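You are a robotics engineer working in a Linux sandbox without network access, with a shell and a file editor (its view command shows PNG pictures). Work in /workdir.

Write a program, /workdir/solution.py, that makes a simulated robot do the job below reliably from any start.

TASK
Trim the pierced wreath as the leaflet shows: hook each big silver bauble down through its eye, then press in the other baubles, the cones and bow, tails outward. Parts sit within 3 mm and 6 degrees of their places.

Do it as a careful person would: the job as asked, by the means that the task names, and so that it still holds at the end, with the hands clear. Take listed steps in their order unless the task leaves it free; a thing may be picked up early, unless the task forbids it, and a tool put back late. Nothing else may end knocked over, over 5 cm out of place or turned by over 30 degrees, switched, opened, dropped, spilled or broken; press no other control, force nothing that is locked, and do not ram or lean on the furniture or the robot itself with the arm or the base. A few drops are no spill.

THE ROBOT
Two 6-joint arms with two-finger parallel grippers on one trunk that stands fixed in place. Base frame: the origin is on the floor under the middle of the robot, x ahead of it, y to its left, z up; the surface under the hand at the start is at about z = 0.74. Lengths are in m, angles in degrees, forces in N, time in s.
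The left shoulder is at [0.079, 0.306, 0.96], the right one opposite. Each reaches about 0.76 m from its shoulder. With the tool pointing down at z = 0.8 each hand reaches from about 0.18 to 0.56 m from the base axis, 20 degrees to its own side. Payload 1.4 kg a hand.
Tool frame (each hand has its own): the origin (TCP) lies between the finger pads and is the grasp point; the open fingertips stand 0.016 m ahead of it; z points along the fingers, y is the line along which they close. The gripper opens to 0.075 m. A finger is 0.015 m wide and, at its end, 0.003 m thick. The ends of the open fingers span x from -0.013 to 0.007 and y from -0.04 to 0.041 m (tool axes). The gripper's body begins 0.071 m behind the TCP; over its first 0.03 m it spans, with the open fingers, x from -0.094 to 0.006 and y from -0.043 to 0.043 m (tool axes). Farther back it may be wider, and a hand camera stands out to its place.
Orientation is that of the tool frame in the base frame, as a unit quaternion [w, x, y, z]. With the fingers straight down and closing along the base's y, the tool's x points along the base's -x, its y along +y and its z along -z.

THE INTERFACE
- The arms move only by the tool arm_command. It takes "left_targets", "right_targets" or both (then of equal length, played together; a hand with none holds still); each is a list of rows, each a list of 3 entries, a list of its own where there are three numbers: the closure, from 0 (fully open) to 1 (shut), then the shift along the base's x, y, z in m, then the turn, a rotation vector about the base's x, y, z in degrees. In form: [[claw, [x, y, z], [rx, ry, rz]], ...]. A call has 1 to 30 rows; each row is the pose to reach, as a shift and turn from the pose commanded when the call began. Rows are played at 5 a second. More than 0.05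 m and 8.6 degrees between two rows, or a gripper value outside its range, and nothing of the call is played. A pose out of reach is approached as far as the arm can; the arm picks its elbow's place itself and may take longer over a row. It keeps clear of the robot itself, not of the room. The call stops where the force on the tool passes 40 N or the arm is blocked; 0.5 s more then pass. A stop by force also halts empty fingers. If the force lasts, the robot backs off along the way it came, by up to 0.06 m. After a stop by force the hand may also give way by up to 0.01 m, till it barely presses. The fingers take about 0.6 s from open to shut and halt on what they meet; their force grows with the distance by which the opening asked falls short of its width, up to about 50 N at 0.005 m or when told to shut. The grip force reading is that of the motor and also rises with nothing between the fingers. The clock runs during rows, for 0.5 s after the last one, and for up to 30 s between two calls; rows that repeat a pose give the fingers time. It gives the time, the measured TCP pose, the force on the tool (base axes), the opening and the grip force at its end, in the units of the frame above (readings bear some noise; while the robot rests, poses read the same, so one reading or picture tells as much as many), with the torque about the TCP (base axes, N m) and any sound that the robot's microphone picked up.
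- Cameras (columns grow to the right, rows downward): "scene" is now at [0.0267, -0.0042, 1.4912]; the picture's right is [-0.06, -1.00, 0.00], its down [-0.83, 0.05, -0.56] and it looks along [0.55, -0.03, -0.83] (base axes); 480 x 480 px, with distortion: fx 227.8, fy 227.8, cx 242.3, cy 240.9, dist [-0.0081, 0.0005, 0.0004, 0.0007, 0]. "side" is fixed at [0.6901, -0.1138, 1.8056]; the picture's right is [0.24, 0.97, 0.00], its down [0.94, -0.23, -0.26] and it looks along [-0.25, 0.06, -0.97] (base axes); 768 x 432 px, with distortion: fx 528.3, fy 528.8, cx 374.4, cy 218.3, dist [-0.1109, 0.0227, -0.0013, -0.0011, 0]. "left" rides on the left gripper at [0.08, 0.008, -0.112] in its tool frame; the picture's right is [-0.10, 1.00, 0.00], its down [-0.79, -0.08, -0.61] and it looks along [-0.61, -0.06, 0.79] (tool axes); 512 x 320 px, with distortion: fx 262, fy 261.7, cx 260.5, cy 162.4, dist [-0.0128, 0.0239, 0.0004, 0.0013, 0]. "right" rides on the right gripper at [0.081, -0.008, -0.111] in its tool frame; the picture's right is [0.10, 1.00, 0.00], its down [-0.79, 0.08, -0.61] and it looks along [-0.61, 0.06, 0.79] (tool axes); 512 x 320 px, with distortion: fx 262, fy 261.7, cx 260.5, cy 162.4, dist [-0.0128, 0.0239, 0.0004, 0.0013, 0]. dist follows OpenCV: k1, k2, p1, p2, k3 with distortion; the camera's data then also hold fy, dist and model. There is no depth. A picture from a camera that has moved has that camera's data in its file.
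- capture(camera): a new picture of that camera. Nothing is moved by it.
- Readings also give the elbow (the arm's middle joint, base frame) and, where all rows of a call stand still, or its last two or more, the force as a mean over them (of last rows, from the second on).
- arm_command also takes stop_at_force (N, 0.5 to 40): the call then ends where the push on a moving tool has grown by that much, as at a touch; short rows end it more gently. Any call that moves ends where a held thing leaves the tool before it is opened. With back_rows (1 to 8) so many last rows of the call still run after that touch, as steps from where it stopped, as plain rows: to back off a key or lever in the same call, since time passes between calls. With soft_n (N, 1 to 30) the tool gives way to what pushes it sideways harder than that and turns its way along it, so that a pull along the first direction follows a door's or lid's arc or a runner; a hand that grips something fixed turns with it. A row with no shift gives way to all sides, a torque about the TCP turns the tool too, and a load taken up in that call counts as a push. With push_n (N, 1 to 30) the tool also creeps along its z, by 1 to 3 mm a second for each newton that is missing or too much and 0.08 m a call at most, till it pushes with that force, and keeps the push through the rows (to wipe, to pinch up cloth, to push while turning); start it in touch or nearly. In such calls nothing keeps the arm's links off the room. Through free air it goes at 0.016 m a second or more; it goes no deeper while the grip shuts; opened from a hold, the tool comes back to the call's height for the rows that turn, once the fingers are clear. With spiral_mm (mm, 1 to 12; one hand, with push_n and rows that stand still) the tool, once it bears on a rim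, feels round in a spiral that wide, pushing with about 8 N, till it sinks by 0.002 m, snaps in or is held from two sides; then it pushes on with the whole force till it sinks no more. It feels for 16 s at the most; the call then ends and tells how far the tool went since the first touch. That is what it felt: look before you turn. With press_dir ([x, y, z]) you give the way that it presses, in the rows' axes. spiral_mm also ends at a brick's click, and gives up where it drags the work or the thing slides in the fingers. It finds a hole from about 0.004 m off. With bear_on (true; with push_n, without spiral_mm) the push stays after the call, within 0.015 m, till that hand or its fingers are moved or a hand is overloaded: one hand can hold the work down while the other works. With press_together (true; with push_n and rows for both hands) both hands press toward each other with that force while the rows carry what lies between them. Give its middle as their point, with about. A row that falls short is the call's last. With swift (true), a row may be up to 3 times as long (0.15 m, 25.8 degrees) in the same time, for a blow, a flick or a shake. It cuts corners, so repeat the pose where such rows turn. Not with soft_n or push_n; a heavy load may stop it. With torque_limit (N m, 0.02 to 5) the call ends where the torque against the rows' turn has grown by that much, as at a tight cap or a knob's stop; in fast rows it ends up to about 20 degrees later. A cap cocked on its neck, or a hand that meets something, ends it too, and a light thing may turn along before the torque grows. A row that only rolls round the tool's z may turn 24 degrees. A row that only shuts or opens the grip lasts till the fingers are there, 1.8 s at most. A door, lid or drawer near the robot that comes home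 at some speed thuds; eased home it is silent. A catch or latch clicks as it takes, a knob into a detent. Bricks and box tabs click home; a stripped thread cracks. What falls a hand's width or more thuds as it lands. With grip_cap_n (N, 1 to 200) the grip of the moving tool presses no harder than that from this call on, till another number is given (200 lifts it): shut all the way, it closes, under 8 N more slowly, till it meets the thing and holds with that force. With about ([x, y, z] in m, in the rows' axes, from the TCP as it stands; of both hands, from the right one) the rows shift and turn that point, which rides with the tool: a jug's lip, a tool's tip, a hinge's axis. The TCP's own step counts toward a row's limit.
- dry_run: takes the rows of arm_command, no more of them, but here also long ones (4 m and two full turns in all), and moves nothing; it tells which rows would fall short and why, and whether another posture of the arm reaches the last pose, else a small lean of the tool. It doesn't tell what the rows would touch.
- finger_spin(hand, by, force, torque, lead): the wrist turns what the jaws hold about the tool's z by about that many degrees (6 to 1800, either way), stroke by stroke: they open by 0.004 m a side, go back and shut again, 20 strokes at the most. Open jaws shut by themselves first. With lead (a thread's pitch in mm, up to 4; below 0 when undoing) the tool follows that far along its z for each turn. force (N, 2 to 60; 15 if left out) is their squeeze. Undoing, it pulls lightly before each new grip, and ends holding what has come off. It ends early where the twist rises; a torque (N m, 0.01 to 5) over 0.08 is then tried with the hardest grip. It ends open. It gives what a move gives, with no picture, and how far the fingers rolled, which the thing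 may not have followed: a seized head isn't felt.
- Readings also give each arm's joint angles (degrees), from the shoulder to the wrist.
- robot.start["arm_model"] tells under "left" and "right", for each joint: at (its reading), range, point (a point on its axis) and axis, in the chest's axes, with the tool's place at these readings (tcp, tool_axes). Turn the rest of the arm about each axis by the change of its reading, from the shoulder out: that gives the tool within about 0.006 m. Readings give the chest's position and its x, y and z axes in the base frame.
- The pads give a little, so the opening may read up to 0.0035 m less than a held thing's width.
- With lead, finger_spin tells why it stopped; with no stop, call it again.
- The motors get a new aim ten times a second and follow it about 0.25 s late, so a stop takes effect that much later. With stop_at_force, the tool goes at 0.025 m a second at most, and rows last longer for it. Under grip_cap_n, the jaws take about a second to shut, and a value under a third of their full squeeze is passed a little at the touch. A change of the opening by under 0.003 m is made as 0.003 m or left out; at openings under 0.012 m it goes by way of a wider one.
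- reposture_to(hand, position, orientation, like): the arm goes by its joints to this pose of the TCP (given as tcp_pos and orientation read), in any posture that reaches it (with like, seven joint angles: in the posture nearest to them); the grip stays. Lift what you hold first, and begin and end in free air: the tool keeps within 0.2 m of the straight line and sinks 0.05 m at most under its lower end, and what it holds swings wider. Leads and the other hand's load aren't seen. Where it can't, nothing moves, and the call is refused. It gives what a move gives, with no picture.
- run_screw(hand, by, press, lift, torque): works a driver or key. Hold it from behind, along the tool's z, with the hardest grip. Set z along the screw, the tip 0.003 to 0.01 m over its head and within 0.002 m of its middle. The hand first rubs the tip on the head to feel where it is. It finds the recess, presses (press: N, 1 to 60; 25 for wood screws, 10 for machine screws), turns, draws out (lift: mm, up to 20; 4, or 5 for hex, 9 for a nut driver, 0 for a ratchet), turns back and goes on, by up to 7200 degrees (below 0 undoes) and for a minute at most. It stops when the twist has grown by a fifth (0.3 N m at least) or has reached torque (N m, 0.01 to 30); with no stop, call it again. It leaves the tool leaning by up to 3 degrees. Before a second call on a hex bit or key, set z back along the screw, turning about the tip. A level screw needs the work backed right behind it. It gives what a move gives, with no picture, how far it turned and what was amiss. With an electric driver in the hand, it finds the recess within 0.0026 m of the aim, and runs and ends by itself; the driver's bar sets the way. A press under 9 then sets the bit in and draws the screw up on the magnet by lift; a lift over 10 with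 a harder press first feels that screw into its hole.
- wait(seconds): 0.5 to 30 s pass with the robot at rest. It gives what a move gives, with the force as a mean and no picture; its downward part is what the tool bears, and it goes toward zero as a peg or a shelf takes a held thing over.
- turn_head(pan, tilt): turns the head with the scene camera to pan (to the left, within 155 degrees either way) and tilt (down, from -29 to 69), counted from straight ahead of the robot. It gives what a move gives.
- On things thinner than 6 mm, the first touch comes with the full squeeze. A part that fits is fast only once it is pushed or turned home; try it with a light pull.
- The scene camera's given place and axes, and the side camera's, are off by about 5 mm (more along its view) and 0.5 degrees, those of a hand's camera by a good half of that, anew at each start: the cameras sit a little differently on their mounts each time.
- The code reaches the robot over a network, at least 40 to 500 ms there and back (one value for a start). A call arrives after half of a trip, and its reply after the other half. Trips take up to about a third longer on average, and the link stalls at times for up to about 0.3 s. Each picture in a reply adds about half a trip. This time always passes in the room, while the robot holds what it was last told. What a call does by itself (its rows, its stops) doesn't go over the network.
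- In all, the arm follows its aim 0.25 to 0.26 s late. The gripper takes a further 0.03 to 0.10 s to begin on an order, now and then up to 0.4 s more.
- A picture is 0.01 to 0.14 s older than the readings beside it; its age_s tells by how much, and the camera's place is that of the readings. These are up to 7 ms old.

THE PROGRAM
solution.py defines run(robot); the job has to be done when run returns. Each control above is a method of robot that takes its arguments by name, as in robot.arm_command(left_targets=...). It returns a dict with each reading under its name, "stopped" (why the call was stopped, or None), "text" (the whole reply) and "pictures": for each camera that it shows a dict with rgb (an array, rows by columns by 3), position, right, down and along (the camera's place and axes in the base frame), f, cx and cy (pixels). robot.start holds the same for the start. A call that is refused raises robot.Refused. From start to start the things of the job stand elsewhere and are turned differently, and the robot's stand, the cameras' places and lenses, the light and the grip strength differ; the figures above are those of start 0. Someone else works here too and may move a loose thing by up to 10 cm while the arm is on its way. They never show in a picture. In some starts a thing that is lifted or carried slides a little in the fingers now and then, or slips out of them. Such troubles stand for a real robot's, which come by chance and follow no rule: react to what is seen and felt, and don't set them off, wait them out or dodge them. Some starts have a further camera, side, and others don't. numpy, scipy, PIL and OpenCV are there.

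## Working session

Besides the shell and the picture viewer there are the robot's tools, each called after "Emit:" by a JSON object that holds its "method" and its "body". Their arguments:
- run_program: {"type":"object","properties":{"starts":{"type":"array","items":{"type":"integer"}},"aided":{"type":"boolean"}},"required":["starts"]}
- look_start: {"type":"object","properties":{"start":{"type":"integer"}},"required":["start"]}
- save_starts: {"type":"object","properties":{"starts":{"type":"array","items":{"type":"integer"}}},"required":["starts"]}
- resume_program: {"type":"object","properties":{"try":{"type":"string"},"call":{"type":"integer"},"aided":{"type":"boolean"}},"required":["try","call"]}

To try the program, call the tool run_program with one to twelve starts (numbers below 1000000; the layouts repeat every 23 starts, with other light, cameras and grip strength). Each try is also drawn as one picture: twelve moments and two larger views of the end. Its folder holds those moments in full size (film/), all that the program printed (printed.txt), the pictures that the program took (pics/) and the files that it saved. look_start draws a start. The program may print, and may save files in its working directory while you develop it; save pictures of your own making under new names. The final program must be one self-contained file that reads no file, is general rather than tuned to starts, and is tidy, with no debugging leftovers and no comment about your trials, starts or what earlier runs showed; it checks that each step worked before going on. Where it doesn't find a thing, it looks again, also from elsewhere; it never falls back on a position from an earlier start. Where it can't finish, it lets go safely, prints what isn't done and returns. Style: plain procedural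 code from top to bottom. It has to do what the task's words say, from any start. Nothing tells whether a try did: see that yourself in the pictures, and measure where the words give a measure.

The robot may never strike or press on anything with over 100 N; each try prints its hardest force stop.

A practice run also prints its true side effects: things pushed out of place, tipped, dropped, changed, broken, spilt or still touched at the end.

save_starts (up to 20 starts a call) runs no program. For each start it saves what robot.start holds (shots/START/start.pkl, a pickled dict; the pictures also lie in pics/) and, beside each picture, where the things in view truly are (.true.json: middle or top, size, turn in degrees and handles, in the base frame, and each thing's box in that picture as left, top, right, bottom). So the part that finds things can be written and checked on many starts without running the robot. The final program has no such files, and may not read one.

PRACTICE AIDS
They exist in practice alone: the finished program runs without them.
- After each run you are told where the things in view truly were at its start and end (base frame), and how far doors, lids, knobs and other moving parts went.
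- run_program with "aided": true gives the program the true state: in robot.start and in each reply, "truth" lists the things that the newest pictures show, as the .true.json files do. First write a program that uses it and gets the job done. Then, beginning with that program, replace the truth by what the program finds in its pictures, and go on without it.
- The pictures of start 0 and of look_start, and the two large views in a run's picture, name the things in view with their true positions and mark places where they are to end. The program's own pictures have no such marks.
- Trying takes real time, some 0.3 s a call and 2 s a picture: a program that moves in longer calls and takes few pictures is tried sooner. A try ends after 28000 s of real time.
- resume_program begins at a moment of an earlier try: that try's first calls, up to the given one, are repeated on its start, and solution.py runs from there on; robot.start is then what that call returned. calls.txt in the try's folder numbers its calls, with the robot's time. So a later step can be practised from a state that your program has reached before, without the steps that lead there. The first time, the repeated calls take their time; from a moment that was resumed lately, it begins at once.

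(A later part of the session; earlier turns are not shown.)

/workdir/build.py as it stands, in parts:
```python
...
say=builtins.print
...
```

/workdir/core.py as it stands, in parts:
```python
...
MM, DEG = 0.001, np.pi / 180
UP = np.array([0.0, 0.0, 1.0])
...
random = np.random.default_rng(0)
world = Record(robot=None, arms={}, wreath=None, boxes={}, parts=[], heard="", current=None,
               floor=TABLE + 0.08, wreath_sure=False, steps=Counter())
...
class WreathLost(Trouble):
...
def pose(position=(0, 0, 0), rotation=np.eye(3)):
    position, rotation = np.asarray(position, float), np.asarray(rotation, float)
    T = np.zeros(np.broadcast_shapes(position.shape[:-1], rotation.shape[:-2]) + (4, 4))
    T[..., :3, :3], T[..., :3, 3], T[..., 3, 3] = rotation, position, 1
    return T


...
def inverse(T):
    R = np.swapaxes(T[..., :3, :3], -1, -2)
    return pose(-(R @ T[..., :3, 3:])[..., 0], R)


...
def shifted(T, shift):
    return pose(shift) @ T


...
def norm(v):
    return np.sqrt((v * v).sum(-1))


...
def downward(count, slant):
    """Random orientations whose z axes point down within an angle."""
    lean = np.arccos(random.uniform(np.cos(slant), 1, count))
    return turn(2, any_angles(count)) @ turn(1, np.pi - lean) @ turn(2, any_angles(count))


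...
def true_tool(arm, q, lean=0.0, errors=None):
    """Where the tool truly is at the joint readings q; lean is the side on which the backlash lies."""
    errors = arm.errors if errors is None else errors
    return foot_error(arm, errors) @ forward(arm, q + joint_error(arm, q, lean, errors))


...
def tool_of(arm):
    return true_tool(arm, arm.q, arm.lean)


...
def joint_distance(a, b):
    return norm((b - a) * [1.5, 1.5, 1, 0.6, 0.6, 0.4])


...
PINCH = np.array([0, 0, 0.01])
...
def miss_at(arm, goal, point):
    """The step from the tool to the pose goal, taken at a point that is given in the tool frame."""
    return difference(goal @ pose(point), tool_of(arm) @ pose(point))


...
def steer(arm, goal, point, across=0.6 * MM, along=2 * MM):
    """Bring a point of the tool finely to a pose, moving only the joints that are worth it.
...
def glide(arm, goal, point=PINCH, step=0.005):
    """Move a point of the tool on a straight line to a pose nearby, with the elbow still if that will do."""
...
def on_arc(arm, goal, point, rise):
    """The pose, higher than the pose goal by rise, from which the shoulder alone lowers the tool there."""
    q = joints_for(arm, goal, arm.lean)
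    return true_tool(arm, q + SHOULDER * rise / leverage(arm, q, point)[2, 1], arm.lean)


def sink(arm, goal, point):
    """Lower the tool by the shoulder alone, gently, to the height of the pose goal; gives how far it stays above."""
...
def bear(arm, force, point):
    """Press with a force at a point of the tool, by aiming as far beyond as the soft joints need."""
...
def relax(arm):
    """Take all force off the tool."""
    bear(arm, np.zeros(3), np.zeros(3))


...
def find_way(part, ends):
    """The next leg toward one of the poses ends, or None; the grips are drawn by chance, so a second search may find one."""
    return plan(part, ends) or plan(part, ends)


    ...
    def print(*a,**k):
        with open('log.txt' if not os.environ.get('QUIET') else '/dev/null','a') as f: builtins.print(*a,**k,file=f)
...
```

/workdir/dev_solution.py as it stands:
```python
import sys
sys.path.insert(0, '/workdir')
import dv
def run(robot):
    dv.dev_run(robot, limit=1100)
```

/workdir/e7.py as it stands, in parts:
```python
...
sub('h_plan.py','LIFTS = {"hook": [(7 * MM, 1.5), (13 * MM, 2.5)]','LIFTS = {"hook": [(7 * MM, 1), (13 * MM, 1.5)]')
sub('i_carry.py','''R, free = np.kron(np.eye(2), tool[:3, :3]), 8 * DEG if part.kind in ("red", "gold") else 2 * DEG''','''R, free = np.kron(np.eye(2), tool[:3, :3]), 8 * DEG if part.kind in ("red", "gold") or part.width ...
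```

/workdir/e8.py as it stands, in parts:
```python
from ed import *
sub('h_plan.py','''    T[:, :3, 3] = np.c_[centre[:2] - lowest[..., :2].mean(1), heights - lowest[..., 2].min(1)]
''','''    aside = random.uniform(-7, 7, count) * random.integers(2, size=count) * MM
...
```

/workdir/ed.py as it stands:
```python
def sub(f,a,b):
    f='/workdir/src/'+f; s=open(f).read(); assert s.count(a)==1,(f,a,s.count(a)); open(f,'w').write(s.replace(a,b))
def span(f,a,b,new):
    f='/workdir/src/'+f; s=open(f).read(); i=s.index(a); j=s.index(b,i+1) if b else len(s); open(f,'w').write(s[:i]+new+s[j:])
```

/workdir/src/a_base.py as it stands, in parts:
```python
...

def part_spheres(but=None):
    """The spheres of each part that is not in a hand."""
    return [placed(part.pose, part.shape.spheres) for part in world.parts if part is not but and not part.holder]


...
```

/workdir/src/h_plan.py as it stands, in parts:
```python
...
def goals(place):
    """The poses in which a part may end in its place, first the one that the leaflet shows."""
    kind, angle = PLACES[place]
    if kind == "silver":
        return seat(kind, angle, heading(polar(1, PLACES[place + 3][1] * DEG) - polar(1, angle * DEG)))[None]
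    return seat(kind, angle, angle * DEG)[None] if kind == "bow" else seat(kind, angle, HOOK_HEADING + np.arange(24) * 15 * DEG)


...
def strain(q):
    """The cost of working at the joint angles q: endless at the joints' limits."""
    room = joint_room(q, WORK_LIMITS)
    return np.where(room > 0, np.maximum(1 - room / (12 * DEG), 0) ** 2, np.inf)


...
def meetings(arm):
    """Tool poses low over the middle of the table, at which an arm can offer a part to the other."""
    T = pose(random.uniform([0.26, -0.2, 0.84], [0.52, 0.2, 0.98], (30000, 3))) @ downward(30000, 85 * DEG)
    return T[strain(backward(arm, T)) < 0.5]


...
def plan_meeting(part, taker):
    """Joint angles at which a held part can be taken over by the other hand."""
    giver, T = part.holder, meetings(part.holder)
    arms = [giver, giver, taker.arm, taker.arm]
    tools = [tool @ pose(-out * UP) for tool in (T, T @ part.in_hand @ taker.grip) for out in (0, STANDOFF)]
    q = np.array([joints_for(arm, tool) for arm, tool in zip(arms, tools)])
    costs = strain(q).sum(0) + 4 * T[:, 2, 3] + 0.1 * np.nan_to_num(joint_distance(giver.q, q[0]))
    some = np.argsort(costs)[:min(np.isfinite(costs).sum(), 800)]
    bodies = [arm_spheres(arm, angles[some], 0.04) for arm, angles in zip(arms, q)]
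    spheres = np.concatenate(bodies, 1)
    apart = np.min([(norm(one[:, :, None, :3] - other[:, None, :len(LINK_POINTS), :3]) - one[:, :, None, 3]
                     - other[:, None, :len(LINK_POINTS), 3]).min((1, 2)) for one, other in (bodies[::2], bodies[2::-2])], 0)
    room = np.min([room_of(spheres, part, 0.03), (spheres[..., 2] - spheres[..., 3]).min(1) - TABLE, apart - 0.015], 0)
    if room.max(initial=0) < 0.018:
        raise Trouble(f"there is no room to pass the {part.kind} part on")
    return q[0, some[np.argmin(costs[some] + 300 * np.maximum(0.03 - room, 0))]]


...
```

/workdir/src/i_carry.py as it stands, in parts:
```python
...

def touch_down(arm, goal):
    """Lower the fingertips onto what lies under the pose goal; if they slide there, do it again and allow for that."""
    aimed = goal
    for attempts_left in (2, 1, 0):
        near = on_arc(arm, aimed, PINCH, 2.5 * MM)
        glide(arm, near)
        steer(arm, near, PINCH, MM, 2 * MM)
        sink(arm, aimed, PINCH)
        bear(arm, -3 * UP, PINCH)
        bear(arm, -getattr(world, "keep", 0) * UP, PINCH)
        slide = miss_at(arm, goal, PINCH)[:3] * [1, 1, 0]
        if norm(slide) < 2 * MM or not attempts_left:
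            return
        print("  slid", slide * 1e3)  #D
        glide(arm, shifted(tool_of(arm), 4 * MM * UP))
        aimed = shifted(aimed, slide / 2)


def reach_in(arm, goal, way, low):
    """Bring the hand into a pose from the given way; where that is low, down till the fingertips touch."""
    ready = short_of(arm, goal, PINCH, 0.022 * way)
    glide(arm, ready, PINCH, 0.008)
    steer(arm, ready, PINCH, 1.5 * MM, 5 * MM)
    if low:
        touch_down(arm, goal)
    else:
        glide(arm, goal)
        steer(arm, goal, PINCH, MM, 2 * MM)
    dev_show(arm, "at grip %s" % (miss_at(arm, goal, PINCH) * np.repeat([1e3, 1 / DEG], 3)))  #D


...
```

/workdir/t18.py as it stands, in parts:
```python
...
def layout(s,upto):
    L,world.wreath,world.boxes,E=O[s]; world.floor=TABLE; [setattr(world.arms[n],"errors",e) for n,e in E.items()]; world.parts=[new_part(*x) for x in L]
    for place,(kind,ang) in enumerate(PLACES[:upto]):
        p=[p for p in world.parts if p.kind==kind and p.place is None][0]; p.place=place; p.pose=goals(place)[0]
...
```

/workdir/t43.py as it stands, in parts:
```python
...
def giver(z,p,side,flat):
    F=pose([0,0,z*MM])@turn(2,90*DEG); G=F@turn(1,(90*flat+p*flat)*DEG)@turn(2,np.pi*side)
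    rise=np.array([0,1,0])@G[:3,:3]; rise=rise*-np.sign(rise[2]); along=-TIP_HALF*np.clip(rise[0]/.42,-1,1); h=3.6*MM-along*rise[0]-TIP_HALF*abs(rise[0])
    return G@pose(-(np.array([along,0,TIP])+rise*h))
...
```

```bash
cd /workdir && python3 - <<'E'
s=open('src/a_base.py').read(); i=s.index('def part_spheres'); print(s[i:])
E
cat src/c_room.py | sed -n 1,40p
```

```text
def part_spheres(but=None):
    """The spheres of each part that is not in a hand."""
    return [placed(part.pose, part.shape.spheres) for part in world.parts if part is not but and not part.holder]


def distance_to_spheres(points, spheres):
    distances = [np.zeros(0)]
    for first in range(0, len(points), 4000):
        some = points[first:first + 4000]
        squares = (some ** 2).sum(1)[:, None] + (spheres[:, :3] ** 2).sum(1) - 2 * some @ spheres[:, :3].T
        distances.append((np.sqrt(np.abs(squares)) - spheres[:, 3]).min(1))
    return np.concatenate(distances)


def distance_to_box(points, box):
    outside = np.abs((points - box[0][:3, 3]) @ box[0][:3, :3]) - box[1]
    return norm(np.maximum(outside, 0)) + np.minimum(outside.max(-1), 0)


def distance_to_wreath(points):
    radius = norm(points[..., :2] - world.wreath[:2, 3])
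    side, above = np.abs(radius - 0.1135) - 0.04, points[..., 2] - WREATH_TOP + 0.014
    return np.hypot(np.maximum(side, 0), np.maximum(above, 0)) - 0.014


def distance_to_room(points, parts, far=0.03):
    """How far points are from the fixed things, the wreath and the spheres of the given parts, up to far."""
    distance, columns = np.full(len(points), far), np.ascontiguousarray(points.T)
    things = [(T[:3, 3], np.abs(T[:3, :3]) @ half, partial(distance_to_box, box=(T, half)))
              for T, half in (*BODY, *world.boxes.values())]
    things += [(spheres[0, :3], (np.abs(spheres[:, :3] - spheres[0, :3]) + spheres[:, 3:]).max(0),
                partial(distance_to_spheres, spheres=spheres)) for spheres in parts]
    if world.wreath is not None:
        things.append((world.wreath[:3, 3], np.array([0.17, 0.17, 0.001]) + UP * 0.015, distance_to_wreath))
    for centre, half, measure in things:
        near = np.flatnonzero(np.abs(columns[1] - centre[1]) < half[1] + far)
        for axis in (2, 0):
            near = near[np.abs(columns[axis, near] - centre[axis]) < half[axis] + far]
        if len(near):
            distance[near] = np.minimum(distance[near], measure(points[near]))
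    return distance


def distance_to_arm(points, arm):
    body = arm_spheres(arm, arm.q, arm.gap, load_spheres(arm))
    return distance_to_spheres(points, body[(body[:, 3] > 0.005) | (np.arange(len(body)) % 5 == 0)] + [0, 0, 0, 0.025])


def margins(spheres, arm):
    """How far each set of an arm's spheres keeps from the floor set for it, and from the room and the other arm."""
    points = spheres[..., :3].reshape(-1, 3)
    around = np.minimum(distance_to_room(points, part_spheres(), 0.1), distance_to_arm(points, other_arm(arm)))
    return (np.reshape([points[:, 2] - world.floor, around], (2,) + spheres.shape[:-1]) - spheres[..., 3]).min(-1)


def load_spheres(arm):
    held = [placed(part.in_hand, part.shape.spheres) for part in world.parts if part.holder is arm]
    return held[0] if held else None


def room_at(arm, q):
    return margins(arm_spheres(arm, q, arm.gap, load_spheres(arm)), arm)


# ---------------------------------------------------------------- moving

def take_readings(reply):
    """Joint angles from the joint and tool readings together, which is finer than either."""
    for arm in world.arms.values():
        side = np.sign(arm.shoulder[1])
        read = np.array(reply[arm.name + "_joint angles"]) * DEG
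        q = np.array([-side * read[0], read[1], read[3], read[4], side * (read[5] - np.pi / 2), side * read[6]])
        w, x, y, z = reply[arm.name + "_orientation"]
        tool = pose(reply[arm.name + "_tcp_pos"], Rotation.from_quat([x, y, z, w]).as_matrix())
        weights = np.repeat([1 / (0.1 * MM), 1 / (0.05 * DEG)], 3)
        A = np.vstack([jacobian(arm, q, tool[:3, 3]) * weights[:, None], np.eye(6) / (0.04 * DEG)])
        misfit = np.r_[difference(tool, forward(arm, q)) * weights, np.zeros(6)]
        q = q + np.linalg.lstsq(A, misfit, rcond=None)[0]
        if arm.q is None:
            arm.q = arm.aim = q
        pushed = (arm.aim - q - arm.lag_bias) / (friction_lag(arm, q, 1) - arm.lag_bias)
        arm.q, arm.lean = q, np.clip(np.where(UNLOADED, arm.lean + (q - arm.q) / BACKLASH, pushed), -1, 1)
        arm.gap, arm.grip_force = reply[arm.name + "_finger_gap"], reply[arm.name + "_grasp_force"]
        arm.force = np.array(reply[arm.name + "_wrist_force"])
    world.heard += " " + str(reply.get("heard", ""))


def friction_lag(arm, q, way):
    """How far the aim has to lead each joint for it to slide in the given way (+1 or -1)."""
    load = np.abs(weight_torque(arm, q))
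    band = ([0.2, 0.55, 0.35, 0.45, 0.6, 0.6] + load * [0, 0.1, 0.1, 0.25, 0.2, 0]) * DEG
    return arm.lag_bias + way * band * arm.lag_scale


def tool_of(arm):
    return true_tool(arm, arm.q, arm.lean)


def anchor():
    """After a call that was cut short, command each arm to be where it is, so that its aim is known again."""
    take_readings(reply := world.robot.wait(seconds=0.5))
    for arm in world.arms.values():
        arm.aim, arm.adrift = arm.q.copy(), True
    for name, arm in world.arms.items():
        try:
            take_readings(world.robot.reposture_to(hand=name, position=reply[name + "_tcp_pos"],
                                                   orientation=reply[name + "_orientation"], like=reply[name + "_joint angles"]))
            arm.adrift = False
        except world.robot.Refused as refusal:
            print(refusal)


def play(arm, aims, **options):
    """Send joint aims as rows."""
    aims = np.clip(aims, np.minimum(LIMITS[0] - 2 * DEG, arm.aim), np.maximum(LIMITS[1] + 2 * DEG, arm.aim))
    for first in range(0, len(aims), 30):
        steps = difference(forward(arm, aims[first:first + 30]), forward(arm, arm.aim))
        rows = [[arm.claw, step[:3].tolist(), (step[3:] / DEG).tolist()] for step in steps]
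        try:
            reply = world.robot.arm_command(**{arm.name + "_targets": rows}, **options)
        except world.robot.Refused as refusal:
            raise Trouble(f"the {arm.name} arm refused a move: {refusal}") from refusal
        arm.aim = aims[first:first + 30][-1]
        take_readings(reply)
        short = [key for key in reply if "out of reach" in key]
        if reply["stopped"] or short:
            anchor()
            raise Trouble(f"the {arm.name} arm stopped: {reply['stopped'] or reply[short[0]]}")


def ramp(arm, start, end, pace=1.0):
    """Evenly spaced joint angles from start to end, each within a row's reach of the one before."""
    steps = np.diff(forward(arm, np.linspace(start, end, 9)), axis=0)
    length = max(norm(steps[:, :3, 3]).max() / 0.04, norm(steps[:, :3, :3].reshape(-1, 9)).max() / (10 * DEG))
    return list(np.linspace(start, end, int(8 * length / pace) + 2)[1:])


def follow(arm, waypoints):
    """Pass through joint waypoints, leading each joint by its friction."""
    aims, q = [arm.aim], arm.q
    for goal in waypoints:
        way = np.sign(goal - q) * (np.abs(goal - q) > 0.1 * DEG)
        aims += ramp(arm, aims[-1], goal + friction_lag(arm, goal, way))
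        arm.way, slid, q = way, np.abs(goal - q) > 2 * DEG, goal
    play(arm, aims[1:] + aims[-1:] * 2)
    for _ in range(2):
        if (np.abs(arm.aim - arm.q - arm.lag_bias) > friction_lag(arm, arm.q, 1.3) - arm.lag_bias + 0.3 * DEG).any():
            play(arm, aims[-1:] * 2)
    arm.lean, arm.leads = np.where(slid & UNLOADED, arm.way, arm.lean), np.zeros((3, 6))
    miss = np.clip(arm.aim - arm.q - friction_lag(arm, arm.q, arm.way), -0.5 * DEG, 0.5 * DEG) * slid
    arm.lag_bias = arm.lag_bias + 0.1 * miss * ~UNLOADED
    arm.lag_scale = np.clip(arm.lag_scale + 0.1 * miss * arm.way / DEG, 0.5, 1.8)


def joint_distance(a, b):
    return norm((b - a) * [1.5, 1.5, 1, 0.6, 0.6, 0.4])


def detours(arm, goal):
    """Joint angles over and behind the two ends of a move, through which it may lead."""
    nodes = []
    for q in (arm.q, goal, (arm.q + goal) / 2):
        tool = true_tool(arm, q)
        nodes += [joints_for(arm, shifted(tool, rise * way)) for rise in (0.05, 0.11) for way in (UP, -tool[:3, 2])]
        nodes += [q - [0, lift * DEG, 0, 0, 0, 0] for lift in (12, 30)]
        nodes.append(np.r_[q[0], arm.park[1:4], 0, q[5]])
    return [tuple(q) for q in nodes if joint_room(q) > 0]


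def explore(start, goal, is_free):
    """Grow trees of random free moves from both ends till they meet; gives the path, or None."""
    trees = [{start: [start]}, {goal: [goal]}]
    for attempt in range(700):
        own, other = trees if attempt % 2 else trees[::-1]
        target = random.uniform(*LIMITS)
        near = min(own, key=partial(joint_distance, target))
        new = tuple(near + (target - near) * min(1, random.uniform(0.1, 0.7) / joint_distance(target, near)))
        if is_free(near, new):
            own[new] = own[near] + [new]
            if is_free(new, across := min(other, key=partial(joint_distance, np.array(new)))):
                path = own[new] + other[across][::-1]
                return path[::-1] if path[0] == goal else path
    return None


def route(arm, goal):
    """Waypoints on which the arm and what it holds keep clear of everything."""
    if joint_room(goal) < 0:
        raise Trouble(f"the {arm.name} arm does not reach")
    start, end = tuple(arm.q), tuple(goal)
    at_ends = np.minimum(room_at(arm, np.array([start, end])), 0.015)[..., None]
    slopes = 0.03 + 2 * np.maximum(-at_ends, 0)

    @cache
    def is_free(a, b):
        path = np.linspace(a, b, int(joint_distance(np.array(a), b) / (1.5 * DEG)) + 3)
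        wanted = (at_ends + slopes * np.array([joint_distance(arm.q, path), joint_distance(goal, path)])).min(1)
        wanted = np.minimum(wanted, 0.025) - 0.002
        return all((room_at(arm, path[some]) > wanted[:, some]).all() for some in (slice(3, None, 8), slice(None)))

    if is_free(start, end):
        return [goal]
    paths = [(start, *via, end) for count in (1, 2) for via in itertools.permutations(detours(arm, goal), count)]
    paths.sort(key=lambda path: (joint_distance(np.array(path[1:]), path[:-1]) + 0.05).sum())
    path = next((path for path in paths if all(map(is_free, path, path[1:]))), None) or explore(start, end, is_free)
    if not path:
        raise Trouble(f"no free way for the {arm.name} arm")
    waypoints = [start]
    while waypoints[-1] != end:
        waypoints.append(next(node for node in path[::-1] if is_free(waypoints[-1], node)))
    return np.array(waypoints[1:])


def travel(arm, goal):
    follow(arm, route(arm, goal))
    if arm.adrift:
        anchor()
        follow(arm, [goal])


def set_fingers(arm, gap, **options):
    arm.claw = float(np.clip(1 - gap / OPENING, 0, 1))
    play(arm, [arm.aim] * 4, **options)


def other_arm(arm):
    return world.arms["left" if arm.name == "right" else "right"]


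def is_parked(arm):
    return np.abs(arm.q - arm.park).max() < 5 * DEG


def park(arm):
    if not is_parked(arm):
        travel(arm, arm.park)


def make_way(arm, goal):
    """Park the other arm if it is near the way of this one."""
    spheres = arm_spheres(arm, np.linspace(arm.q, goal, 8), arm.gap).reshape(-1, 4)
    if (distance_to_arm(spheres[:, :3], other_arm(arm)) - spheres[:, 3]).min() < 0.02:
        park(other_arm(arm))


def start_arms():
    for name, side in (("left", 1), ("right", -1)):
        world.arms[name] = Record(name=name, shoulder=np.array([0.06, 0.3 * side, 0.96]), errors=ERROR_MEAN.copy(),
                                  park=np.array([55 * side, -12, 100, 75, 0, 0]) * DEG, claw=0.0, q=None, adrift=False,
                                  way=np.zeros(6), lean=np.zeros(6), leads=np.zeros((3, 6)),
                                  lag_bias=np.zeros(6), lag_scale=np.ones(6), gains=np.ones(3, np.float32))
    take_readings(world.robot.start)
    for arm in world.arms.values():
        make_view(world.robot.start["pictures"][arm.name], arm)



# ---------------------------------------------------------------- the table

LEAFLET_LEAN = 29 * DEG
LEAFLET_SIZE = np.array([0.155, 0.212])
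BOARD_TOP = 0.7675
BOARDS = {"left": ([-0.035, 0.29], np.array([0.1205, 0.0705])), "right": ([-0.012, -0.295], np.array([0.1505, 0.0705]))}
SURROUNDINGS = {"wall": ([0.21, -1, 0], [0.5, 1, 0.8]), "back": ([0.05, -0.56, 0], [0.3, -0.36, 0.125]),
                "right end": ([-0.17, -0.9, 0], [0.3, -0.57, 0.33]), "left end": ([-0.32, 0.48, 0], [0.3, 0.8, 0.08])}
DIMPLES = np.array([[-0.075, 0.025], [0, 0.025], [0.075, 0.025]])


def fit_plate(views, centre, lean, size, span, cell):
    """Shift and turn a light rectangle about the vertical till its outline has the most contrast."""
    along = np.linspace(-0.95, 0.95, 16 if span > 0.02 else 40)[:, None]
    sides = [(np.array(normal), np.array(normal[::-1])) for normal in ((1, 0), (-1, 0), (0, 1), (0, -1))]
    edge = np.vstack([(normal + along * tangent) * size for normal, tangent in sides])
    out = np.repeat([normal for normal, _ in sides], len(along), 0) * (cell + 0.5 * MM)
    outline = carry(lean, np.c_[np.vstack([edge - out, edge + out]), np.zeros(2 * len(edge))])
    steps = np.arange(-span, span + cell / 2, cell)
    shifts = np.array(list(itertools.product(steps, steps, [0])))
    lights = [np.dstack([np.log(view.rgb.sum(-1)), view.free]) for view in views]
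    best = (-np.inf, centre)
    for angle in steps[::2] / 0.35:
        T = centre @ turn(2, angle)
        merit = -(norm(shifts) + abs(angle) * 0.1) / span
        for view, light in zip(views, lights):
            inside, outside = np.split(sample(light, project(view, carry(T, outline) + shifts[:, None])), 2, 1)
            shown = np.minimum(inside[..., 1], outside[..., 1]) > 0.99
            merit += (np.clip(inside[..., 0] - outside[..., 0], -0.1, 0.3) * shown).sum(1)
        best = max(best, (merit.max(), shifted(T, shifts[merit.argmax()])), key=lambda pair: pair[0])
    return best[1]


def find_leaflet(view):
    """The leaflet leans back behind the wreath; the space behind it and beyond the work's two ends is kept clear of too."""
    lean = turn(1, LEAFLET_LEAN - np.pi / 2) @ pose([LEAFLET_SIZE[0], 0, 0])
    foot = pose([world.wreath[0, 3] + 0.21, world.wreath[1, 3], TABLE])
    foot = fit_plate([view], foot, lean, LEAFLET_SIZE, 0.08, 0.005)
```

```bash
cd /workdir && grep -v "^Not done\|^VERD" runs/045_start4/log.txt | cut -c1-190 | head -40; grep -n -B14 -A6 "not gripped" runs/045_start7/log.txt | cut -c1-190;  grep -n -B14 -A3 "not gripped" runs/045_start16/log.txt | cut -c1-190
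```

```text
  examine hook [231.27 339.37 743.9 ] z [ 0.41 -0.91 -0.09] [57. 36. 17.] [77. 36. 18.] proof 66 ('TRUE', [0.229, 0.351, 0.744], 22.0, 90)
  plan cost 6.80 edges 133964 legs [('L', 19, 7, 2.3), ('put', 0, 7, 1.1), ('L', 19, 4, 1.0), ('R', 8, 'pass', 1.3), ('put', 0, 1, 1.0)]
  before the grip [ 0.64  0.15  0.02  0.04 -0.05 -0.94] [30. 16.  3.] [33. 18.  9.]
      MOVED ['wreath', 'hook'] [0.229, 0.351, 0.744] 22.0 90 -> [0.227, 0.35, 0.744] 27.0 90 n 28
  slid [ 6.45 -0.91  0.  ]
  slid [ 6.19 -0.03  0.  ]
      MOVED ['eyed', 'bauble'] [0.303, 0.377, 0.786] -151.0 114 -> [0.306, 0.377, 0.786] -151.0 114 n 50
      MOVED ['eyed', 'bauble'] [0.378, 0.374, 0.786] -151.0 114 -> [0.381, 0.374, 0.786] -151.0 114 n 50
      MOVED ['eyed', 'bauble'] [0.453, 0.372, 0.786] -151.0 114 -> [0.456, 0.372, 0.786] -151.0 114 n 50
   at grip [ 3.86 -0.27  0.31 -0.19 -2.49  0.18] t=102 n=60 tool [223.6  350.89 756.83] F [-1.9 -0.1 -0.4] gap 28.9 []
      MOVED ['wreath', 'hook'] [0.227, 0.35, 0.744] 27.0 90 -> [0.232, 0.337, 0.754] 36.0 107 n 61
   closed on 19.4 t=105 n=61 tool [223.86 351.7  757.31] F [-2.1  0.4 -0.3] gap 0.4 []
      MOVED ['wreath', 'hook'] [0.232, 0.337, 0.754] 36.0 107 -> [0.232, 0.335, 0.755] 38.0 115 n 63
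X 4 (35, 0) l tilt 7 FAIL the hook part was not gripped as planned
  examine hook [233.07 325.35 748.52] z [ 0.32 -0.84 -0.44] [48. 29.  5.] [79. 33.  7.] proof 42 ('TRUE', [0.232, 0.335, 0.755], 38.0, 115)
  examine hook [233.23 325.01 748.77] z [ 0.33 -0.85 -0.42] [82. 45.  5.] [120.  49.   7.] proof 82 ('TRUE', [0.232, 0.335, 0.755], 38.0, 115)
30-   above [-0.19  0.69 -0.22 -0.09 -0.58  0.09] t=133 n=60 tool [279.96 157.25 761.51] F [-2.5  1.2 -0.3] gap 18.0 []
31-      MOVED ['wreath', 'hook'] [0.281, 0.155, 0.751] -162.0 89 -> [0.277, 0.158, 0.745] -160.0 88 n 61
32-   sunk [ 0.58  0.15  0.7  -0.23 -0.77  0.01] stays -0.7 t=134 n=61 tool [276.32 159.96 756.19] F [-1.   0.3  1.9] gap 18.0 []
33-   bears [ 0.82  0.05  1.11 -0.29 -0.85  0.04] t=136 n=62 tool [276.12 160.04 755.8 ] F [-1.3  0.4  0.1] gap 18.0 []
34-  left at [-0.79 -0.05 -0.89  0.29  0.85 -0.04]
35-      MOVED ['wreath', 'hook'] [0.277, 0.158, 0.745] -160.0 88 -> [0.279, 0.158, 0.744] -162.0 90 n 64
36-X 7 (35, 0) l tilt 4 gap 18.0 d[-0.2 -0.1  0.2] wire z [3.4 3.3] d[-0.1 -0.2  1.1] wire z [3.1 3.2] gap 18.0 OK
37-  examine hook [605.35 169.88 744.48] z [ 0.99 -0.12 -0.01] [84. 33. 14.] [95. 33. 16.] proof 53 ('TRUE', [0.59, 0.17, 0.744], 83.0, 90)
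38-  plan cost 6.34 edges 141082 legs [('L', 19, 36, 2.2), ('R', 8, 'pass', 3.0), ('put', 0, 43, 1.2)]
39-  before the grip [-0.21 -0.57  0.06 -0.04 -0.02  0.12] [36. 17.  7.] [36. 17.  9.]
40-   at grip [ 0.87 -0.18  1.11 -0.4  -1.31 -0.01] t=190 n=89 tool [586.7  171.61 756.61] F [ 1.  -1.5  4. ] gap 27.9 []
41-      MOVED ['wreath', 'hook'] [0.59, 0.17, 0.745] 82.0 91 -> [0.601, 0.168, 0.755] -83.0 112 n 90
42-   closed on 19.4 t=192 n=90 tool [586.4  171.63 756.74] F [ 0.4 -0.3  3.3] gap 0.3 []
43-      MOVED ['wreath', 'hook'] [0.601, 0.168, 0.755] -83.0 112 -> [0.602, 0.168, 0.755] -81.0 115 n 92
44:X 7 (35, 2) l tilt 36 FAIL the hook part was not gripped as planned
45-  examine hook [272.44 171.88 742.23] z [-0.31  0.95 -0.01] [98. 32. 17.] [116.  34.  18.] proof 81 ('TRUE', [0.279, 0.158, 0.744], -162.0, 90)
46-  plan cost 3.34 edges 50773 legs [('L', 19, 1, 1.0), ('R', 8, 'pass', 1.3), ('put', 0, 9, 1.0)]
47-  before the grip [ 0.54  0.93 -0.04 -0.03  0.04 -0.34] [35. 16.  7.] [37. 18.  9.]
48-   at grip [-0.7   0.59  0.94  0.01 -0.    0.08] t=230 n=111 tool [278.07 158.46 755.62] F [ 0.4 -0.6  0.2] gap 28.2 []
49-      MOVED ['wreath', 'hook'] [0.279, 0.158, 0.744] -162.0 90 -> [0.279, 0.16, 0.744] -153.0 83 n 112
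50-   closed on 19.4 t=232 n=112 tool [278.1  158.42 755.63] F [0.7 0.2 0. ] gap 18.3 []
88-      MOVED ['wreath', 'hook'] [0.504, 0.192, 0.76] -110.0 91 -> [0.502, 0.193, 0.749] -109.0 90 n 188
89-   above [ 0.66 -0.39  0.78 -0.2  -0.63 -0.1 ] t=382 n=189 tool [498.54 191.3  760.63] F [-1.5  0.1  0.4] gap 18.3 []
90-      MOVED ['wreath', 'hook'] [0.502, 0.193, 0.749] -109.0 90 -> [0.499, 0.193, 0.744] -108.0 89 n 191
91-   sunk [ 1.01 -0.36  1.22 -0.22 -0.71 -0.14] stays -1.2 t=385 n=191 tool [496.23 191.75 755.88] F [-5.2  1.   3.5] gap 18.3 []
92-   bears [ 1.06 -0.42  1.49 -0.24 -0.76 -0.17] t=386 n=192 tool [496.19 191.8  755.63] F [-4.6  1.4  0.6] gap 18.3 []
93-  left at [-1.12  0.32 -0.99  0.24  0.76  0.17]
94-X 16 (12, 2) l tilt 5 gap 18.3 d[-0.  -0.2 -0.1] wire z [3.4 3.6] d[ 0.6 -1.8  7.9] wire z [3.3 3.3] gap 18.3 OK
95-  examine hook [567.29 264.2  742.92] z [-0.14 -0.99 -0.03] [83. 34. 17.] [98. 34. 18.] proof 81 ('TRUE', [0.571, 0.281, 0.744], -9.0, 90)
96-  plan cost 4.05 edges 45289 legs [('L', 19, 13, 1.7), ('R', 8, 'pass', 1.3), ('put', 0, 8, 1.0)]
97-  before the grip [-0.32 -1.8  -0.06  0.08 -0.07 -0.53] [39. 18.  9.] [39. 18.  9.]
98-  slid [-3.08 -0.54 -0.  ]
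99-   at grip [-1.35  0.34 -3.36 -0.13 -1.24 -0.18] t=435 n=217 tool [570.78 276.49 760.95] F [-2.4  0.1  0.3] gap 28.5 []
100-      MOVED ['wreath', 'hook'] [0.571, 0.281, 0.744] -9.0 90 -> [0.573, 0.281, 0.744] -10.0 90 n 218
101-   closed on 19.4 t=437 n=218 tool [571.64 276.45 761.01] F [6.1 0.2 0.7] gap 0.0 []
102:X 16 (35, 0) l tilt 13 FAIL the hook part was not gripped as planned
103-  examine hook [483.4  196.75 744.66] z [-0.95  0.32 -0.01] [85. 35. 17.] [110.  36.  18.] proof 65 ('TRUE', [0.5, 0.193, 0.744], -109.0, 90)
104-  plan cost 3.39 edges 44884 legs [('L', 19, 4, 1.0), ('R', 8, 'pass', 1.3), ('put', 0, 11, 1.0)]
105-  before the grip [ 0.38  0.1   0.04 -0.03 -0.01 -0.07] [36. 18.  9.] [37. 18.  9.]
```

```bash
cd /workdir && cat src/f_find.py; sed -n '/^def likely_poses/,$p' src/e_fit.py
```

```text
# ---------------------------------------------------------------- finding the parts

def blob_rays(shape, view):
    """Rays through the spots in a picture that look most like the shape."""
    likeness = cue(view, shape.materials[0])
    size = shape.core * view.focal[0] / (view.pose[2, 3] - TABLE) * 0.45
    blobs = cv2.GaussianBlur(likeness, (0, 0), size) - 0.8 * cv2.GaussianBlur(likeness, (0, 0), 2 * size)
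    peaks = np.argwhere((blobs == cv2.dilate(blobs, np.ones((9, 9)))) & (blobs > 0.06))
    peaks = peaks[np.argsort(-blobs[tuple(peaks.T)])[:8]]
    return rays(view, peaks[:, ::-1]) if len(peaks) else np.zeros((0, 3))


def likely_centres(shape, views):
    """Distinct points over the table at which the views agree on a blob like the shape, and their votes."""
    heights, centres = TABLE + shape.core / 2 + np.arange(0, 0.065, 0.004), []
    for view in views:
        sight = blob_rays(shape, view)
        sight = sight[sight[:, 2] < -0.3]
        centres += list((view.pose[:3, 3] + sight * (heights[:, None, None] - view.pose[2, 3]) / sight[:, 2:]).reshape(-1, 3))
    centres = np.array(centres).reshape(-1, 3)
    centres = centres[(np.abs(centres - world.wreath[:3, 3]) < [0.36, 0.58, 1]).all(1)]
    above = np.minimum(distance_to_room(centres, [], 0.1), centres[:, 2] - TABLE)
    centres = centres[(above > shape.core / 3 - 0.004) & (above < 0.04)]
    merit, chosen = votes(shape, views, centres), []
    for i in np.argsort(-merit):
        if merit[i] > 0.08 and (norm(centres[chosen, :2] - centres[i, :2]) > shape.core + 0.012).all():
            chosen.append(i)
    return centres[chosen], merit[chosen]


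def best_views(views, centre, count=4):
    """The nearest views that show a point."""
    views = [view for view in views if seen(view, centre[None])[0]
             and unhidden(view.pose[:3, 3], centre[None] + 0.01 * UP)[0]]
    return sorted(views, key=lambda view: norm(view.pose[:3, 3] - centre))[:count]


def new_part(kind, T):
    return Record(kind=kind, shape=SHAPES[kind], pose=T, holder=None, in_hand=None, views=[], place=None, presses=0,
                  snapped=False, doubted=False, failures=0, strokes=0)


def part_at(place):
    return next((part for part in world.parts if part.place == place), None)


def share_met(fit):
    """How much of a part's outline was found where the fit has it."""
    return fit.met.sum() / (fit.expected.sum() + 20)


def missing(kind):
    return sum(place == kind for place, _ in PLACES) - sum(part.kind == kind for part in world.parts)


def is_new(part):
    return all(norm(part.pose[:3, 3] - other.pose[:3, 3]) > 0.4 * (part.shape.core + other.shape.core) + 0.008
               for other in world.parts if other is not part and not other.holder)


def find_parts(views):
    """Add the missing parts that the views show clearly; gives those that they only hint at, likeliest first."""
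    doubtful = []
    for kind in ("red", "gold", "bow", "silver", "cone", "hook"):
        found = []
        for centre, vote in zip(*likely_centres(SHAPES[kind], views)) if missing(kind) else ():
            part = new_part(kind, pose(centre))
            if len(found) < missing(kind) + 4 and is_new(part) and (near := best_views(views, centre)):
                fit = search_part(part, near, centre)
                part.pose = fit.pose
                found.append((share_met(fit) + vote / 2, part))
        for merit, part in sorted(found, key=lambda pair: -pair[0]):
            print("  candidate", kind, part.pose[:3, 3] * 1e3, "%.2f" % merit, missing(kind), is_new(part))  #D
            if missing(kind) and is_new(part):
                (world.parts if merit > CLEAR.get(kind, 0.9) else doubtful).append(part)
    return doubtful


CLEAR = {"silver": 1.02, "hook": 0.85}


def look_closely(part):
    """A picture of a part from near by, and from a new side from which its stem, legs or eye show well."""
    shape, choices = part.shape, []
    marks = carry(part.pose, np.vstack([np.linspace(shape.root, shape.marks[0], 4), shape.marks[1:]])) + 2 * MM * UP
    points = np.vstack([marks, part.pose[:3, 3] + 0.004 * UP])
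    centre = (points[-1] + marks.mean(0)) / 2
    own, others = placed(part.pose, shape.spheres[shape.spheres[:, 3] > 0.01]), part_spheres(part)
    for arm in world.arms.values():
        q, cameras = standpoints(arm, centre, 0.12 + 2 * shape.core, 0.4, 55 * DEG)
        eyes = cameras[:, :3, 3]
        shown = (sample(arm.view.free, project(arm.view, points, cameras)) > 0.99) * (0.6 + 0.4 * plain_behind(eyes, points))
        shown[:, :-1] *= np.array([in_sight(mark, eyes, own) for mark in marks]).T
        merit = -norm(eyes - centre) / 0.05 - 1.5 * is_parked(arm)
        if part.views:
            earlier = unit(np.array([view.pose[:3, 3] for view in part.views]) - centre)
            merit += 4 * np.minimum(norm(unit(eyes - centre)[:, None] - earlier).min(1), 0.6)
        best = safe_ones(arm, q, merit + 7 * shown.mean(1), 100)
        shown = [(shown[i] * unhidden(eyes[i], points, others)).mean() for i in best]
        if len(best):
            choices.append((arm, q[best], merit[best] + 7 * np.array(shown)))
    for arm, q, merit in sorted(choices, key=lambda choice: -choice[2].max()):
        try:
            make_way(arm, q[merit.argmax()])
            part.views = part.views[-3:] + [look_from_best(arm, q, merit)]
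        except Trouble as trouble:
            print(trouble)
            continue
        if is_on_wreath(part.pose):
            register(part.views[-1])
        return
    raise Trouble(f"the {part.kind} part cannot be looked at")


def settled(shape, T):
    """A fitted pose laid exactly on the table or a board, where it nearly is so, and the right way up."""
    if shape.kind == "hook" and abs(T[2, 1]) > np.cos(12 * DEG):
        T = nudged(T, np.r_[0, 0, 0, np.cross(T[:3, 1] * np.sign(T[2, 1]), UP)])
    if shape.kind == "silver":
        T = max(T, T @ EYE @ turn(2, np.pi) @ inverse(EYE), key=lambda alike: alike[2, 2])
    spheres = placed(T, shape.spheres)
    gap = (spheres[:, 2] - spheres[:, 3]).min() - support(T[None, :3, 3])[0][0]
    return shifted(T, -gap * UP) if abs(gap) < 2.5 * MM else T


def examine(part):
    """Look at a part till its pose is certain; tells whether it is there at all."""
    shape, known, part.views = part.shape, part.pose, []
    look_closely(part)
    for count in range(2, 7):
        look_closely(part)
        fit = search_part(part, part.views, part.pose[:3, 3], [known] + [part.pose] * (part.pose is not known))
        proof = proof_of(shape, fit)
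        print("  examine", part.kind, fit.pose[:3, 3] * 1e3, "z", fit.pose[:3, 2], fit.met, fit.expected, "proof %.0f" % proof, dev_truth(part))  #D
        if share_met(fit) < 0.45:
            if count > 2:
                dev_mark("lost", part, fit.pose)  #D
                return False
            continue
        foreseen = norm(carry(fit.pose, shape.marks[:1]) - carry(part.pose, shape.marks[:1]))[0] < 6 * MM
        part.pose = settled(shape, fit.pose)
        if part.kind in ("red", "gold") and proof < 8 and fit.pose[2, 3] > BOARD_TOP + 0.015 and count > 2:
            part.pose = pose(fit.pose[:3, 3])
            break
        if part.kind == "cone" and share_met(fit) > 0.55 and fit.pose[2, 2] > 0.95 and not fit.expected[1]:
            break
        if share_met(fit) > 0.6 and proof > (9 if foreseen else 18) and fit.met[1:].sum() > 0.5 * fit.expected[1:].sum():
            break
    return share_met(fit) >= 0.45


def check_neighbours(part):
    """Make sure in the close pictures of a part that the loose parts around it are still where they were."""
    for other in list(world.parts):
        if other is not part and other.place is None and not other.holder and norm(other.pose[:3, 3] - part.pose[:3, 3]) < 0.15:
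            fit = fit_part(other, part.views, other.pose, spring(0.002, 0.05), (5, 3, 2))
            if len(fit.matches) > 1 and share_met(fit) > 0.6:
                other.pose = fit.pose
            elif fit.expected.sum() > 100 and share_met(fit) < 0.25:
                print("  neighbour gone", other.kind, other.pose[:3, 3], fit.met, fit.expected)  #D
                forget(other)
    find_parts(part.views)


def adopt_parts(views, most):
    """Add the missing parts that the views show, with a close look at some of those that they only hint at."""
    for part in find_parts(views)[:most]:
        if missing(part.kind) and is_new(part) and examine(part) and is_new(part):
            world.parts.append(part)


def forget(part):
    world.parts = [other for other in world.parts if other is not part]


def search_table(arms):
    """Survey the table on the given arms' sides, find the boards and then all parts that are missing."""
    views = []
    for arm in world.arms.values():
        park(arm)
    overview = look()
    for arm in arms:
        own = survey(arm)
        find_board(arm.name, [overview] + own)
        views += own
        park(arm)
    world.floor = TABLE
    adopt_parts(views, 12)
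def likely_poses(shape, views, centre, spread):
    """A few distinct poses near a centre that agree best with the colours in the views."""
    T = pose(centre + random.normal(size=(12000, 3)) * spread / 2, Rotation.random(12000, random).as_matrix())
    merit = probe_merit(shape, views, T)
    for keep, angle in ((150, 14), (80, 10), (40, 7), (20, 5), (12, 3), (6, 0)):
        marks, chosen = carry(T, shape.marks), []
        for i in np.argsort(-merit)[:600]:
            if len(chosen) < keep and (norm(marks[chosen] - marks[i]).max(-1, initial=0) > 0.006).all():
                chosen.append(i)
        T = T[chosen]
        if not angle:
            return T
        steps = random.normal(size=(len(T), 2400 // keep, 6)) * np.repeat([spread * angle / 14, angle * DEG], 3)
        trials = nudged(T[:, None], steps * (np.arange(steps.shape[1]) > 0)[:, None])
        merits = probe_merit(shape, views, trials.reshape(-1, 4, 4)).reshape(len(T), -1)
        T, merit = trials[np.arange(len(T)), merits.argmax(1)], merits.max(1)


def votes(shape, views, centres):
    """How well a blob of the shape's colour and size shows at each centre, over the views that can see it."""
    around = polar(1, np.arange(8) * np.pi / 4)[:, :2]
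    total, count = np.zeros((2, len(centres)))
    for view in views:
        pixels, distance = project(view, centres), norm(centres - view.pose[:3, 3])
        shown = seen(view, centres)
        if shown.any():
            shown[shown] = unhidden(view.pose[:3, 3], centres[shown] + UP * shape.core / 2)
        offsets = around * (shape.core * view.focal[0] / distance)[:, None, None]
        likeness = cv2.GaussianBlur(cue(view, shape.materials[0]), (0, 0), 1.5)
        inner, middle, outer = (sample(likeness, pixels[:, None] + k * offsets).mean(1) for k in (0.3, 0.65, 1.5))
        weight = shown * np.minimum(0.3 / distance, 1.5) ** 2
        total, count = total + weight * ((inner + middle) / 2 - 0.7 * outer), count + weight
    return total / (count + 0.3)


def grid(low, high, cell):
    return np.stack(np.meshgrid(*map(np.arange, low, high, [cell] * 3), indexing="ij"), -1).reshape(-1, 3)


def spring(shift, angle):
    return np.diag(np.r_[np.ones(3) * shift, np.ones(3) * angle] ** -2.0)


def edge_field(view):
    """The direction of the edges in a picture, as the cosine and sine of twice their normal's angle."""
    if "edges" not in view.cues:
        image = cv2.GaussianBlur(np.log(view.rgb), (0, 0), 0.8)
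        dx, dy = (cv2.Sobel(image, -1, *order, scale=0.125) for order in ((1, 0), (0, 1)))
        xx, yy, xy = (cv2.GaussianBlur(product.mean(2), (0, 0), 0.7) for product in (dx * dx, dy * dy, dx * dy))
        view.cues["edges"] = np.dstack([xx - yy, 2 * xy]) * (view.free / (xx + yy + 0.012 ** 2))[..., None]
    return view.cues["edges"]


def rim_votes(shape, views, centres):
    """How well the rim of a ball shows around each of a set of centres."""
    total = np.zeros(len(centres))
    for view in views:
        pixels = project(view, ball_rims(view.pose[:3, 3], centres, shape.radius))
        x, y = unit(np.roll(pixels, 1, 1) - np.roll(pixels, -1, 1)).transpose(2, 0, 1)
        total += (sample(edge_field(view), pixels) * np.dstack([y * y - x * x, -2 * x * y])).sum(-1).mean(1)
    return total / len(views)


def search_part(part, views, centre, hints=()):
    """The best fit of a part that lies near a centre, turned any way; the poses hints are given some credit."""
    shape = part.shape
    if shape.kind == "silver":
        centres = np.vstack([grid(np.r_[centre[:2] - 0.034, z], np.r_[centre[:2] + 0.034, z + MM], 1.5 * MM)
                             for z in (TABLE + shape.radius, DIMPLE_HEIGHT)])
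        centre = centres[(rim_votes(shape, views, centres) + 0.3 * votes(shape, views, centres)).argmax()]
    else:
        centres = grid(centre - 0.024, centre + 0.024, 0.004)
        centre = centres[votes(shape, views, centres).argmax()]
        if shape.radius:
            centres = grid(centre - 0.012, centre + 0.012, 1.5 * MM)
            centre = centres[rim_votes(shape, views, centres).argmax()]
    return fit_any_way(part, views, centre, hints)


def buried(shape, T):
    """How many of a shape's spheres lie inside the wreath but in none of its holes."""
    local = carry(inverse(world.wreath) @ T, shape.spheres[:, :3])
    bores, angles = np.array([(BORES[kind], angle * DEG) for kind, angle in PLACES]).T
    in_hole = (norm((local[:, None] - polar(HOLE_CIRCLE, angles))[..., :2]) < bores + 3 * MM).any(1)
    return ((local[:, 2] < -3 * MM) & (np.abs(norm(local[:, :2]) - HOLE_CIRCLE) < 0.022) & ~in_hole).sum()


def fit_any_way(part, views, centre, hints):
    shape, loose = part.shape, partial(fit_part, part, views, stiffness=spring(0.005, 0.2), reaches=(5, 3, 2))
    starts = likely_poses(shape, views, centre, 0 if shape.radius else shape.core / 4)
    favoured = [fit_part(part, views, T, spring(0.003, 0.05), (5, 3, 2, 2)) for T in hints]
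    fits = [loose(T) for T in [pose(centre, T[:3, :3]) for T in hints] + list(starts)]
    if shape.kind == "silver":
        level = pose(centre) @ turn(2, np.arange(72) * 5 * DEG)
        merits = probe_merit(shape, views, level)
        peaks = [i for i in np.argsort(-merits) if merits[i] == np.roll(merits, 2 - i)[:5].max()]
        favoured += [loose(T, stiffness=spring(0.005, [2 * DEG, 2 * DEG, 0.1])) for T in level[peaks[:4]]]
    if shape.kind == "hook":
        fits += [loose(pose(centre) @ turn(2, spin * DEG) @ lie) for spin in (0, 30, 60) for lie in (turn(0, 90 * DEG), np.eye(4))]
        bead = max(fits, key=lambda fit: fit.met[0] - 0.4 * fit.expected[0]).pose
        fits += [loose(bead @ turn(1, quarter * DEG) @ turn(2, flip * DEG)) for quarter in (0, 90, 180, 270) for flip in (0, 180)]
    credits = [7] * len(hints) + [4] * (len(favoured) - len(hints)) + [0] * len(fits)
    fits = favoured + fits
    return fits[np.argmax([merit_of(shape, fit) - 7 * buried(shape, fit.pose) + credit for fit, credit in zip(fits, credits)])]
```

```bash
cd /workdir && python3 - <<'E'
from ed import *
span('i_carry.py','def touch_down(arm, goal):','def reach_in','''def touch_down(arm, goal):
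    """Lower the fingertips onto what lies under the pose goal; if they slide or stay high, do it again."""
    aimed = goal
    for attempts_left in (2, 1, 0):
        near = on_arc(arm, aimed, PINCH, 2.5 * MM)
        glide(arm, near)
        steer(arm, near, PINCH, MM, 2 * MM)
        sink(arm, aimed, PINCH)
        bear(arm, -3 * UP, PINCH)
        if miss_at(arm, goal, PINCH)[2] < -1.5 * MM:
            bear(arm, -5 * UP, PINCH)
        relax(arm)
        miss = miss_at(arm, goal, PINCH)[:3]
        if norm(miss[:2]) < 2 * MM and miss[2] > -2.5 * MM or not attempts_left:
            return
        print("  slid", miss * 1e3)  #D
        glide(arm, shifted(tool_of(arm), 4 * MM * UP))
        aimed = shifted(aimed, miss * [0.5, 0.5, 0])


''')
sub('h_plan.py','''    """Tool poses low over the middle of the table, at which an arm can offer a part to the other."""
    T = pose(random.uniform([0.26, -0.2, 0.84], [0.52, 0.2, 0.98], (30000, 3))) @ downward(30000, 85 * DEG)
''','''    """Tool poses low over the middle of the table, many over the ring, at which an arm can offer a part to the other."""
    T = pose(random.uniform([0.26, -0.2, 0.83], [0.52, 0.2, 0.96], (40000, 3))) @ downward(40000, 85 * DEG)
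    T[::2, :2, 3] = random.normal(world.wreath[:2, 3], 0.035, (20000, 2))
''')
sub('h_plan.py','''    """Joint angles at which a held part can be taken over by the other hand."""''','''    """Joint angles at which a held part can be taken over by the other hand; best where it would fall into the ring."""''')
sub('h_plan.py','''    costs = strain(q).sum(0) + 4 * T[:, 2, 3] + 0.1 * np.nan_to_num(joint_distance(giver.q, q[0]))
''','''    offset = (T @ part.in_hand)[:, :3, 3] - world.wreath[:3, 3]
    costs = strain(q).sum(0) + 6 * offset[:, 2] + 8 * np.minimum(norm(offset[:, :2]), 0.08) + 2 * norm(offset[:, :2])
    costs += 0.1 * np.nan_to_num(joint_distance(giver.q, q[0]))
''')
E
python3 build.py && python3 lint.py core; cat > t62.py <<'E'
from t18 import *
C.print=lambda *a:None
for s in map(int,sys.argv[1].split(',')):
    layout(s,3); out=[]
    for a in world.arms.values(): a.q=a.park
    for place in (3,4,5):
        g=goals(place)[0]; P=[p for p in world.parts if p.kind=='hook' and p.place is None]
        if not P: continue
        p=min(P,key=lambda p:norm(p.pose[:3,3]-g[:3,3])); leg=find_way(p,goals(place))
        if leg and leg.taker:
            p.holder,p.in_hand=leg.arm,inverse(leg.squared)
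            try: q=plan_meeting(p,leg.taker); out.append(np.round(((true_tool(leg.arm,q)@p.in_hand)[:3,3]-world.wreath[:3,3])*1e3).astype(int).tolist())
            except Trouble as e: out.append('NO MEETING')
            p.holder=None
        else: out.append('station' if leg else None)
        p.place=place; p.pose=g
    say(s,np.round(world.wreath[:2,3],2),out)
E
(python3 t62.py 0,1,2,3,4,5 > v/o1.txt & python3 t62.py 7,8,9,11,16,22 > v/o2.txt; wait); cat v/o1.txt v/o2.txt
```

```text
unused ['run', 'say']
0 [ 0.52 -0.01] ['station', None, 'station']
1 [0.47 0.09] [[-11, -3, 134], 'station', 'station']
2 [ 0.42 -0.06] ['station', [-6, -13, 79], 'station']
3 [0.53 0.  ] [None, [-224, 73, 129], None]
4 [0.42 0.04] ['station', 'station', 'station']
5 [ 0.46 -0.06] ['station', 'station', 'station']
7 [ 0.47 -0.06] [[-33, 4, 70], 'station', [12, 15, 63]]
8 [0.52 0.04] [None, 'station', 'station']
9 [0.41 0.09] [[-21, -20, 88], [4, -1, 104], None]
11 [0.51 0.  ] [[-13, 1, 105], 'station', None]
16 [ 0.37 -0.02] [[19, 3, 114], 'station', [26, 42, 67]]
22 [0.45 0.05] [None, [-5, -3, 112], [-4, 3, 93]]
```

```bash
cd /workdir && sed -i 's/limit=1100/limit=3200/' dev_solution.py && cp dev_solution.py solution.py && rm -rf src_046 && cp -r src src_046
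```

```text
(no output)
```

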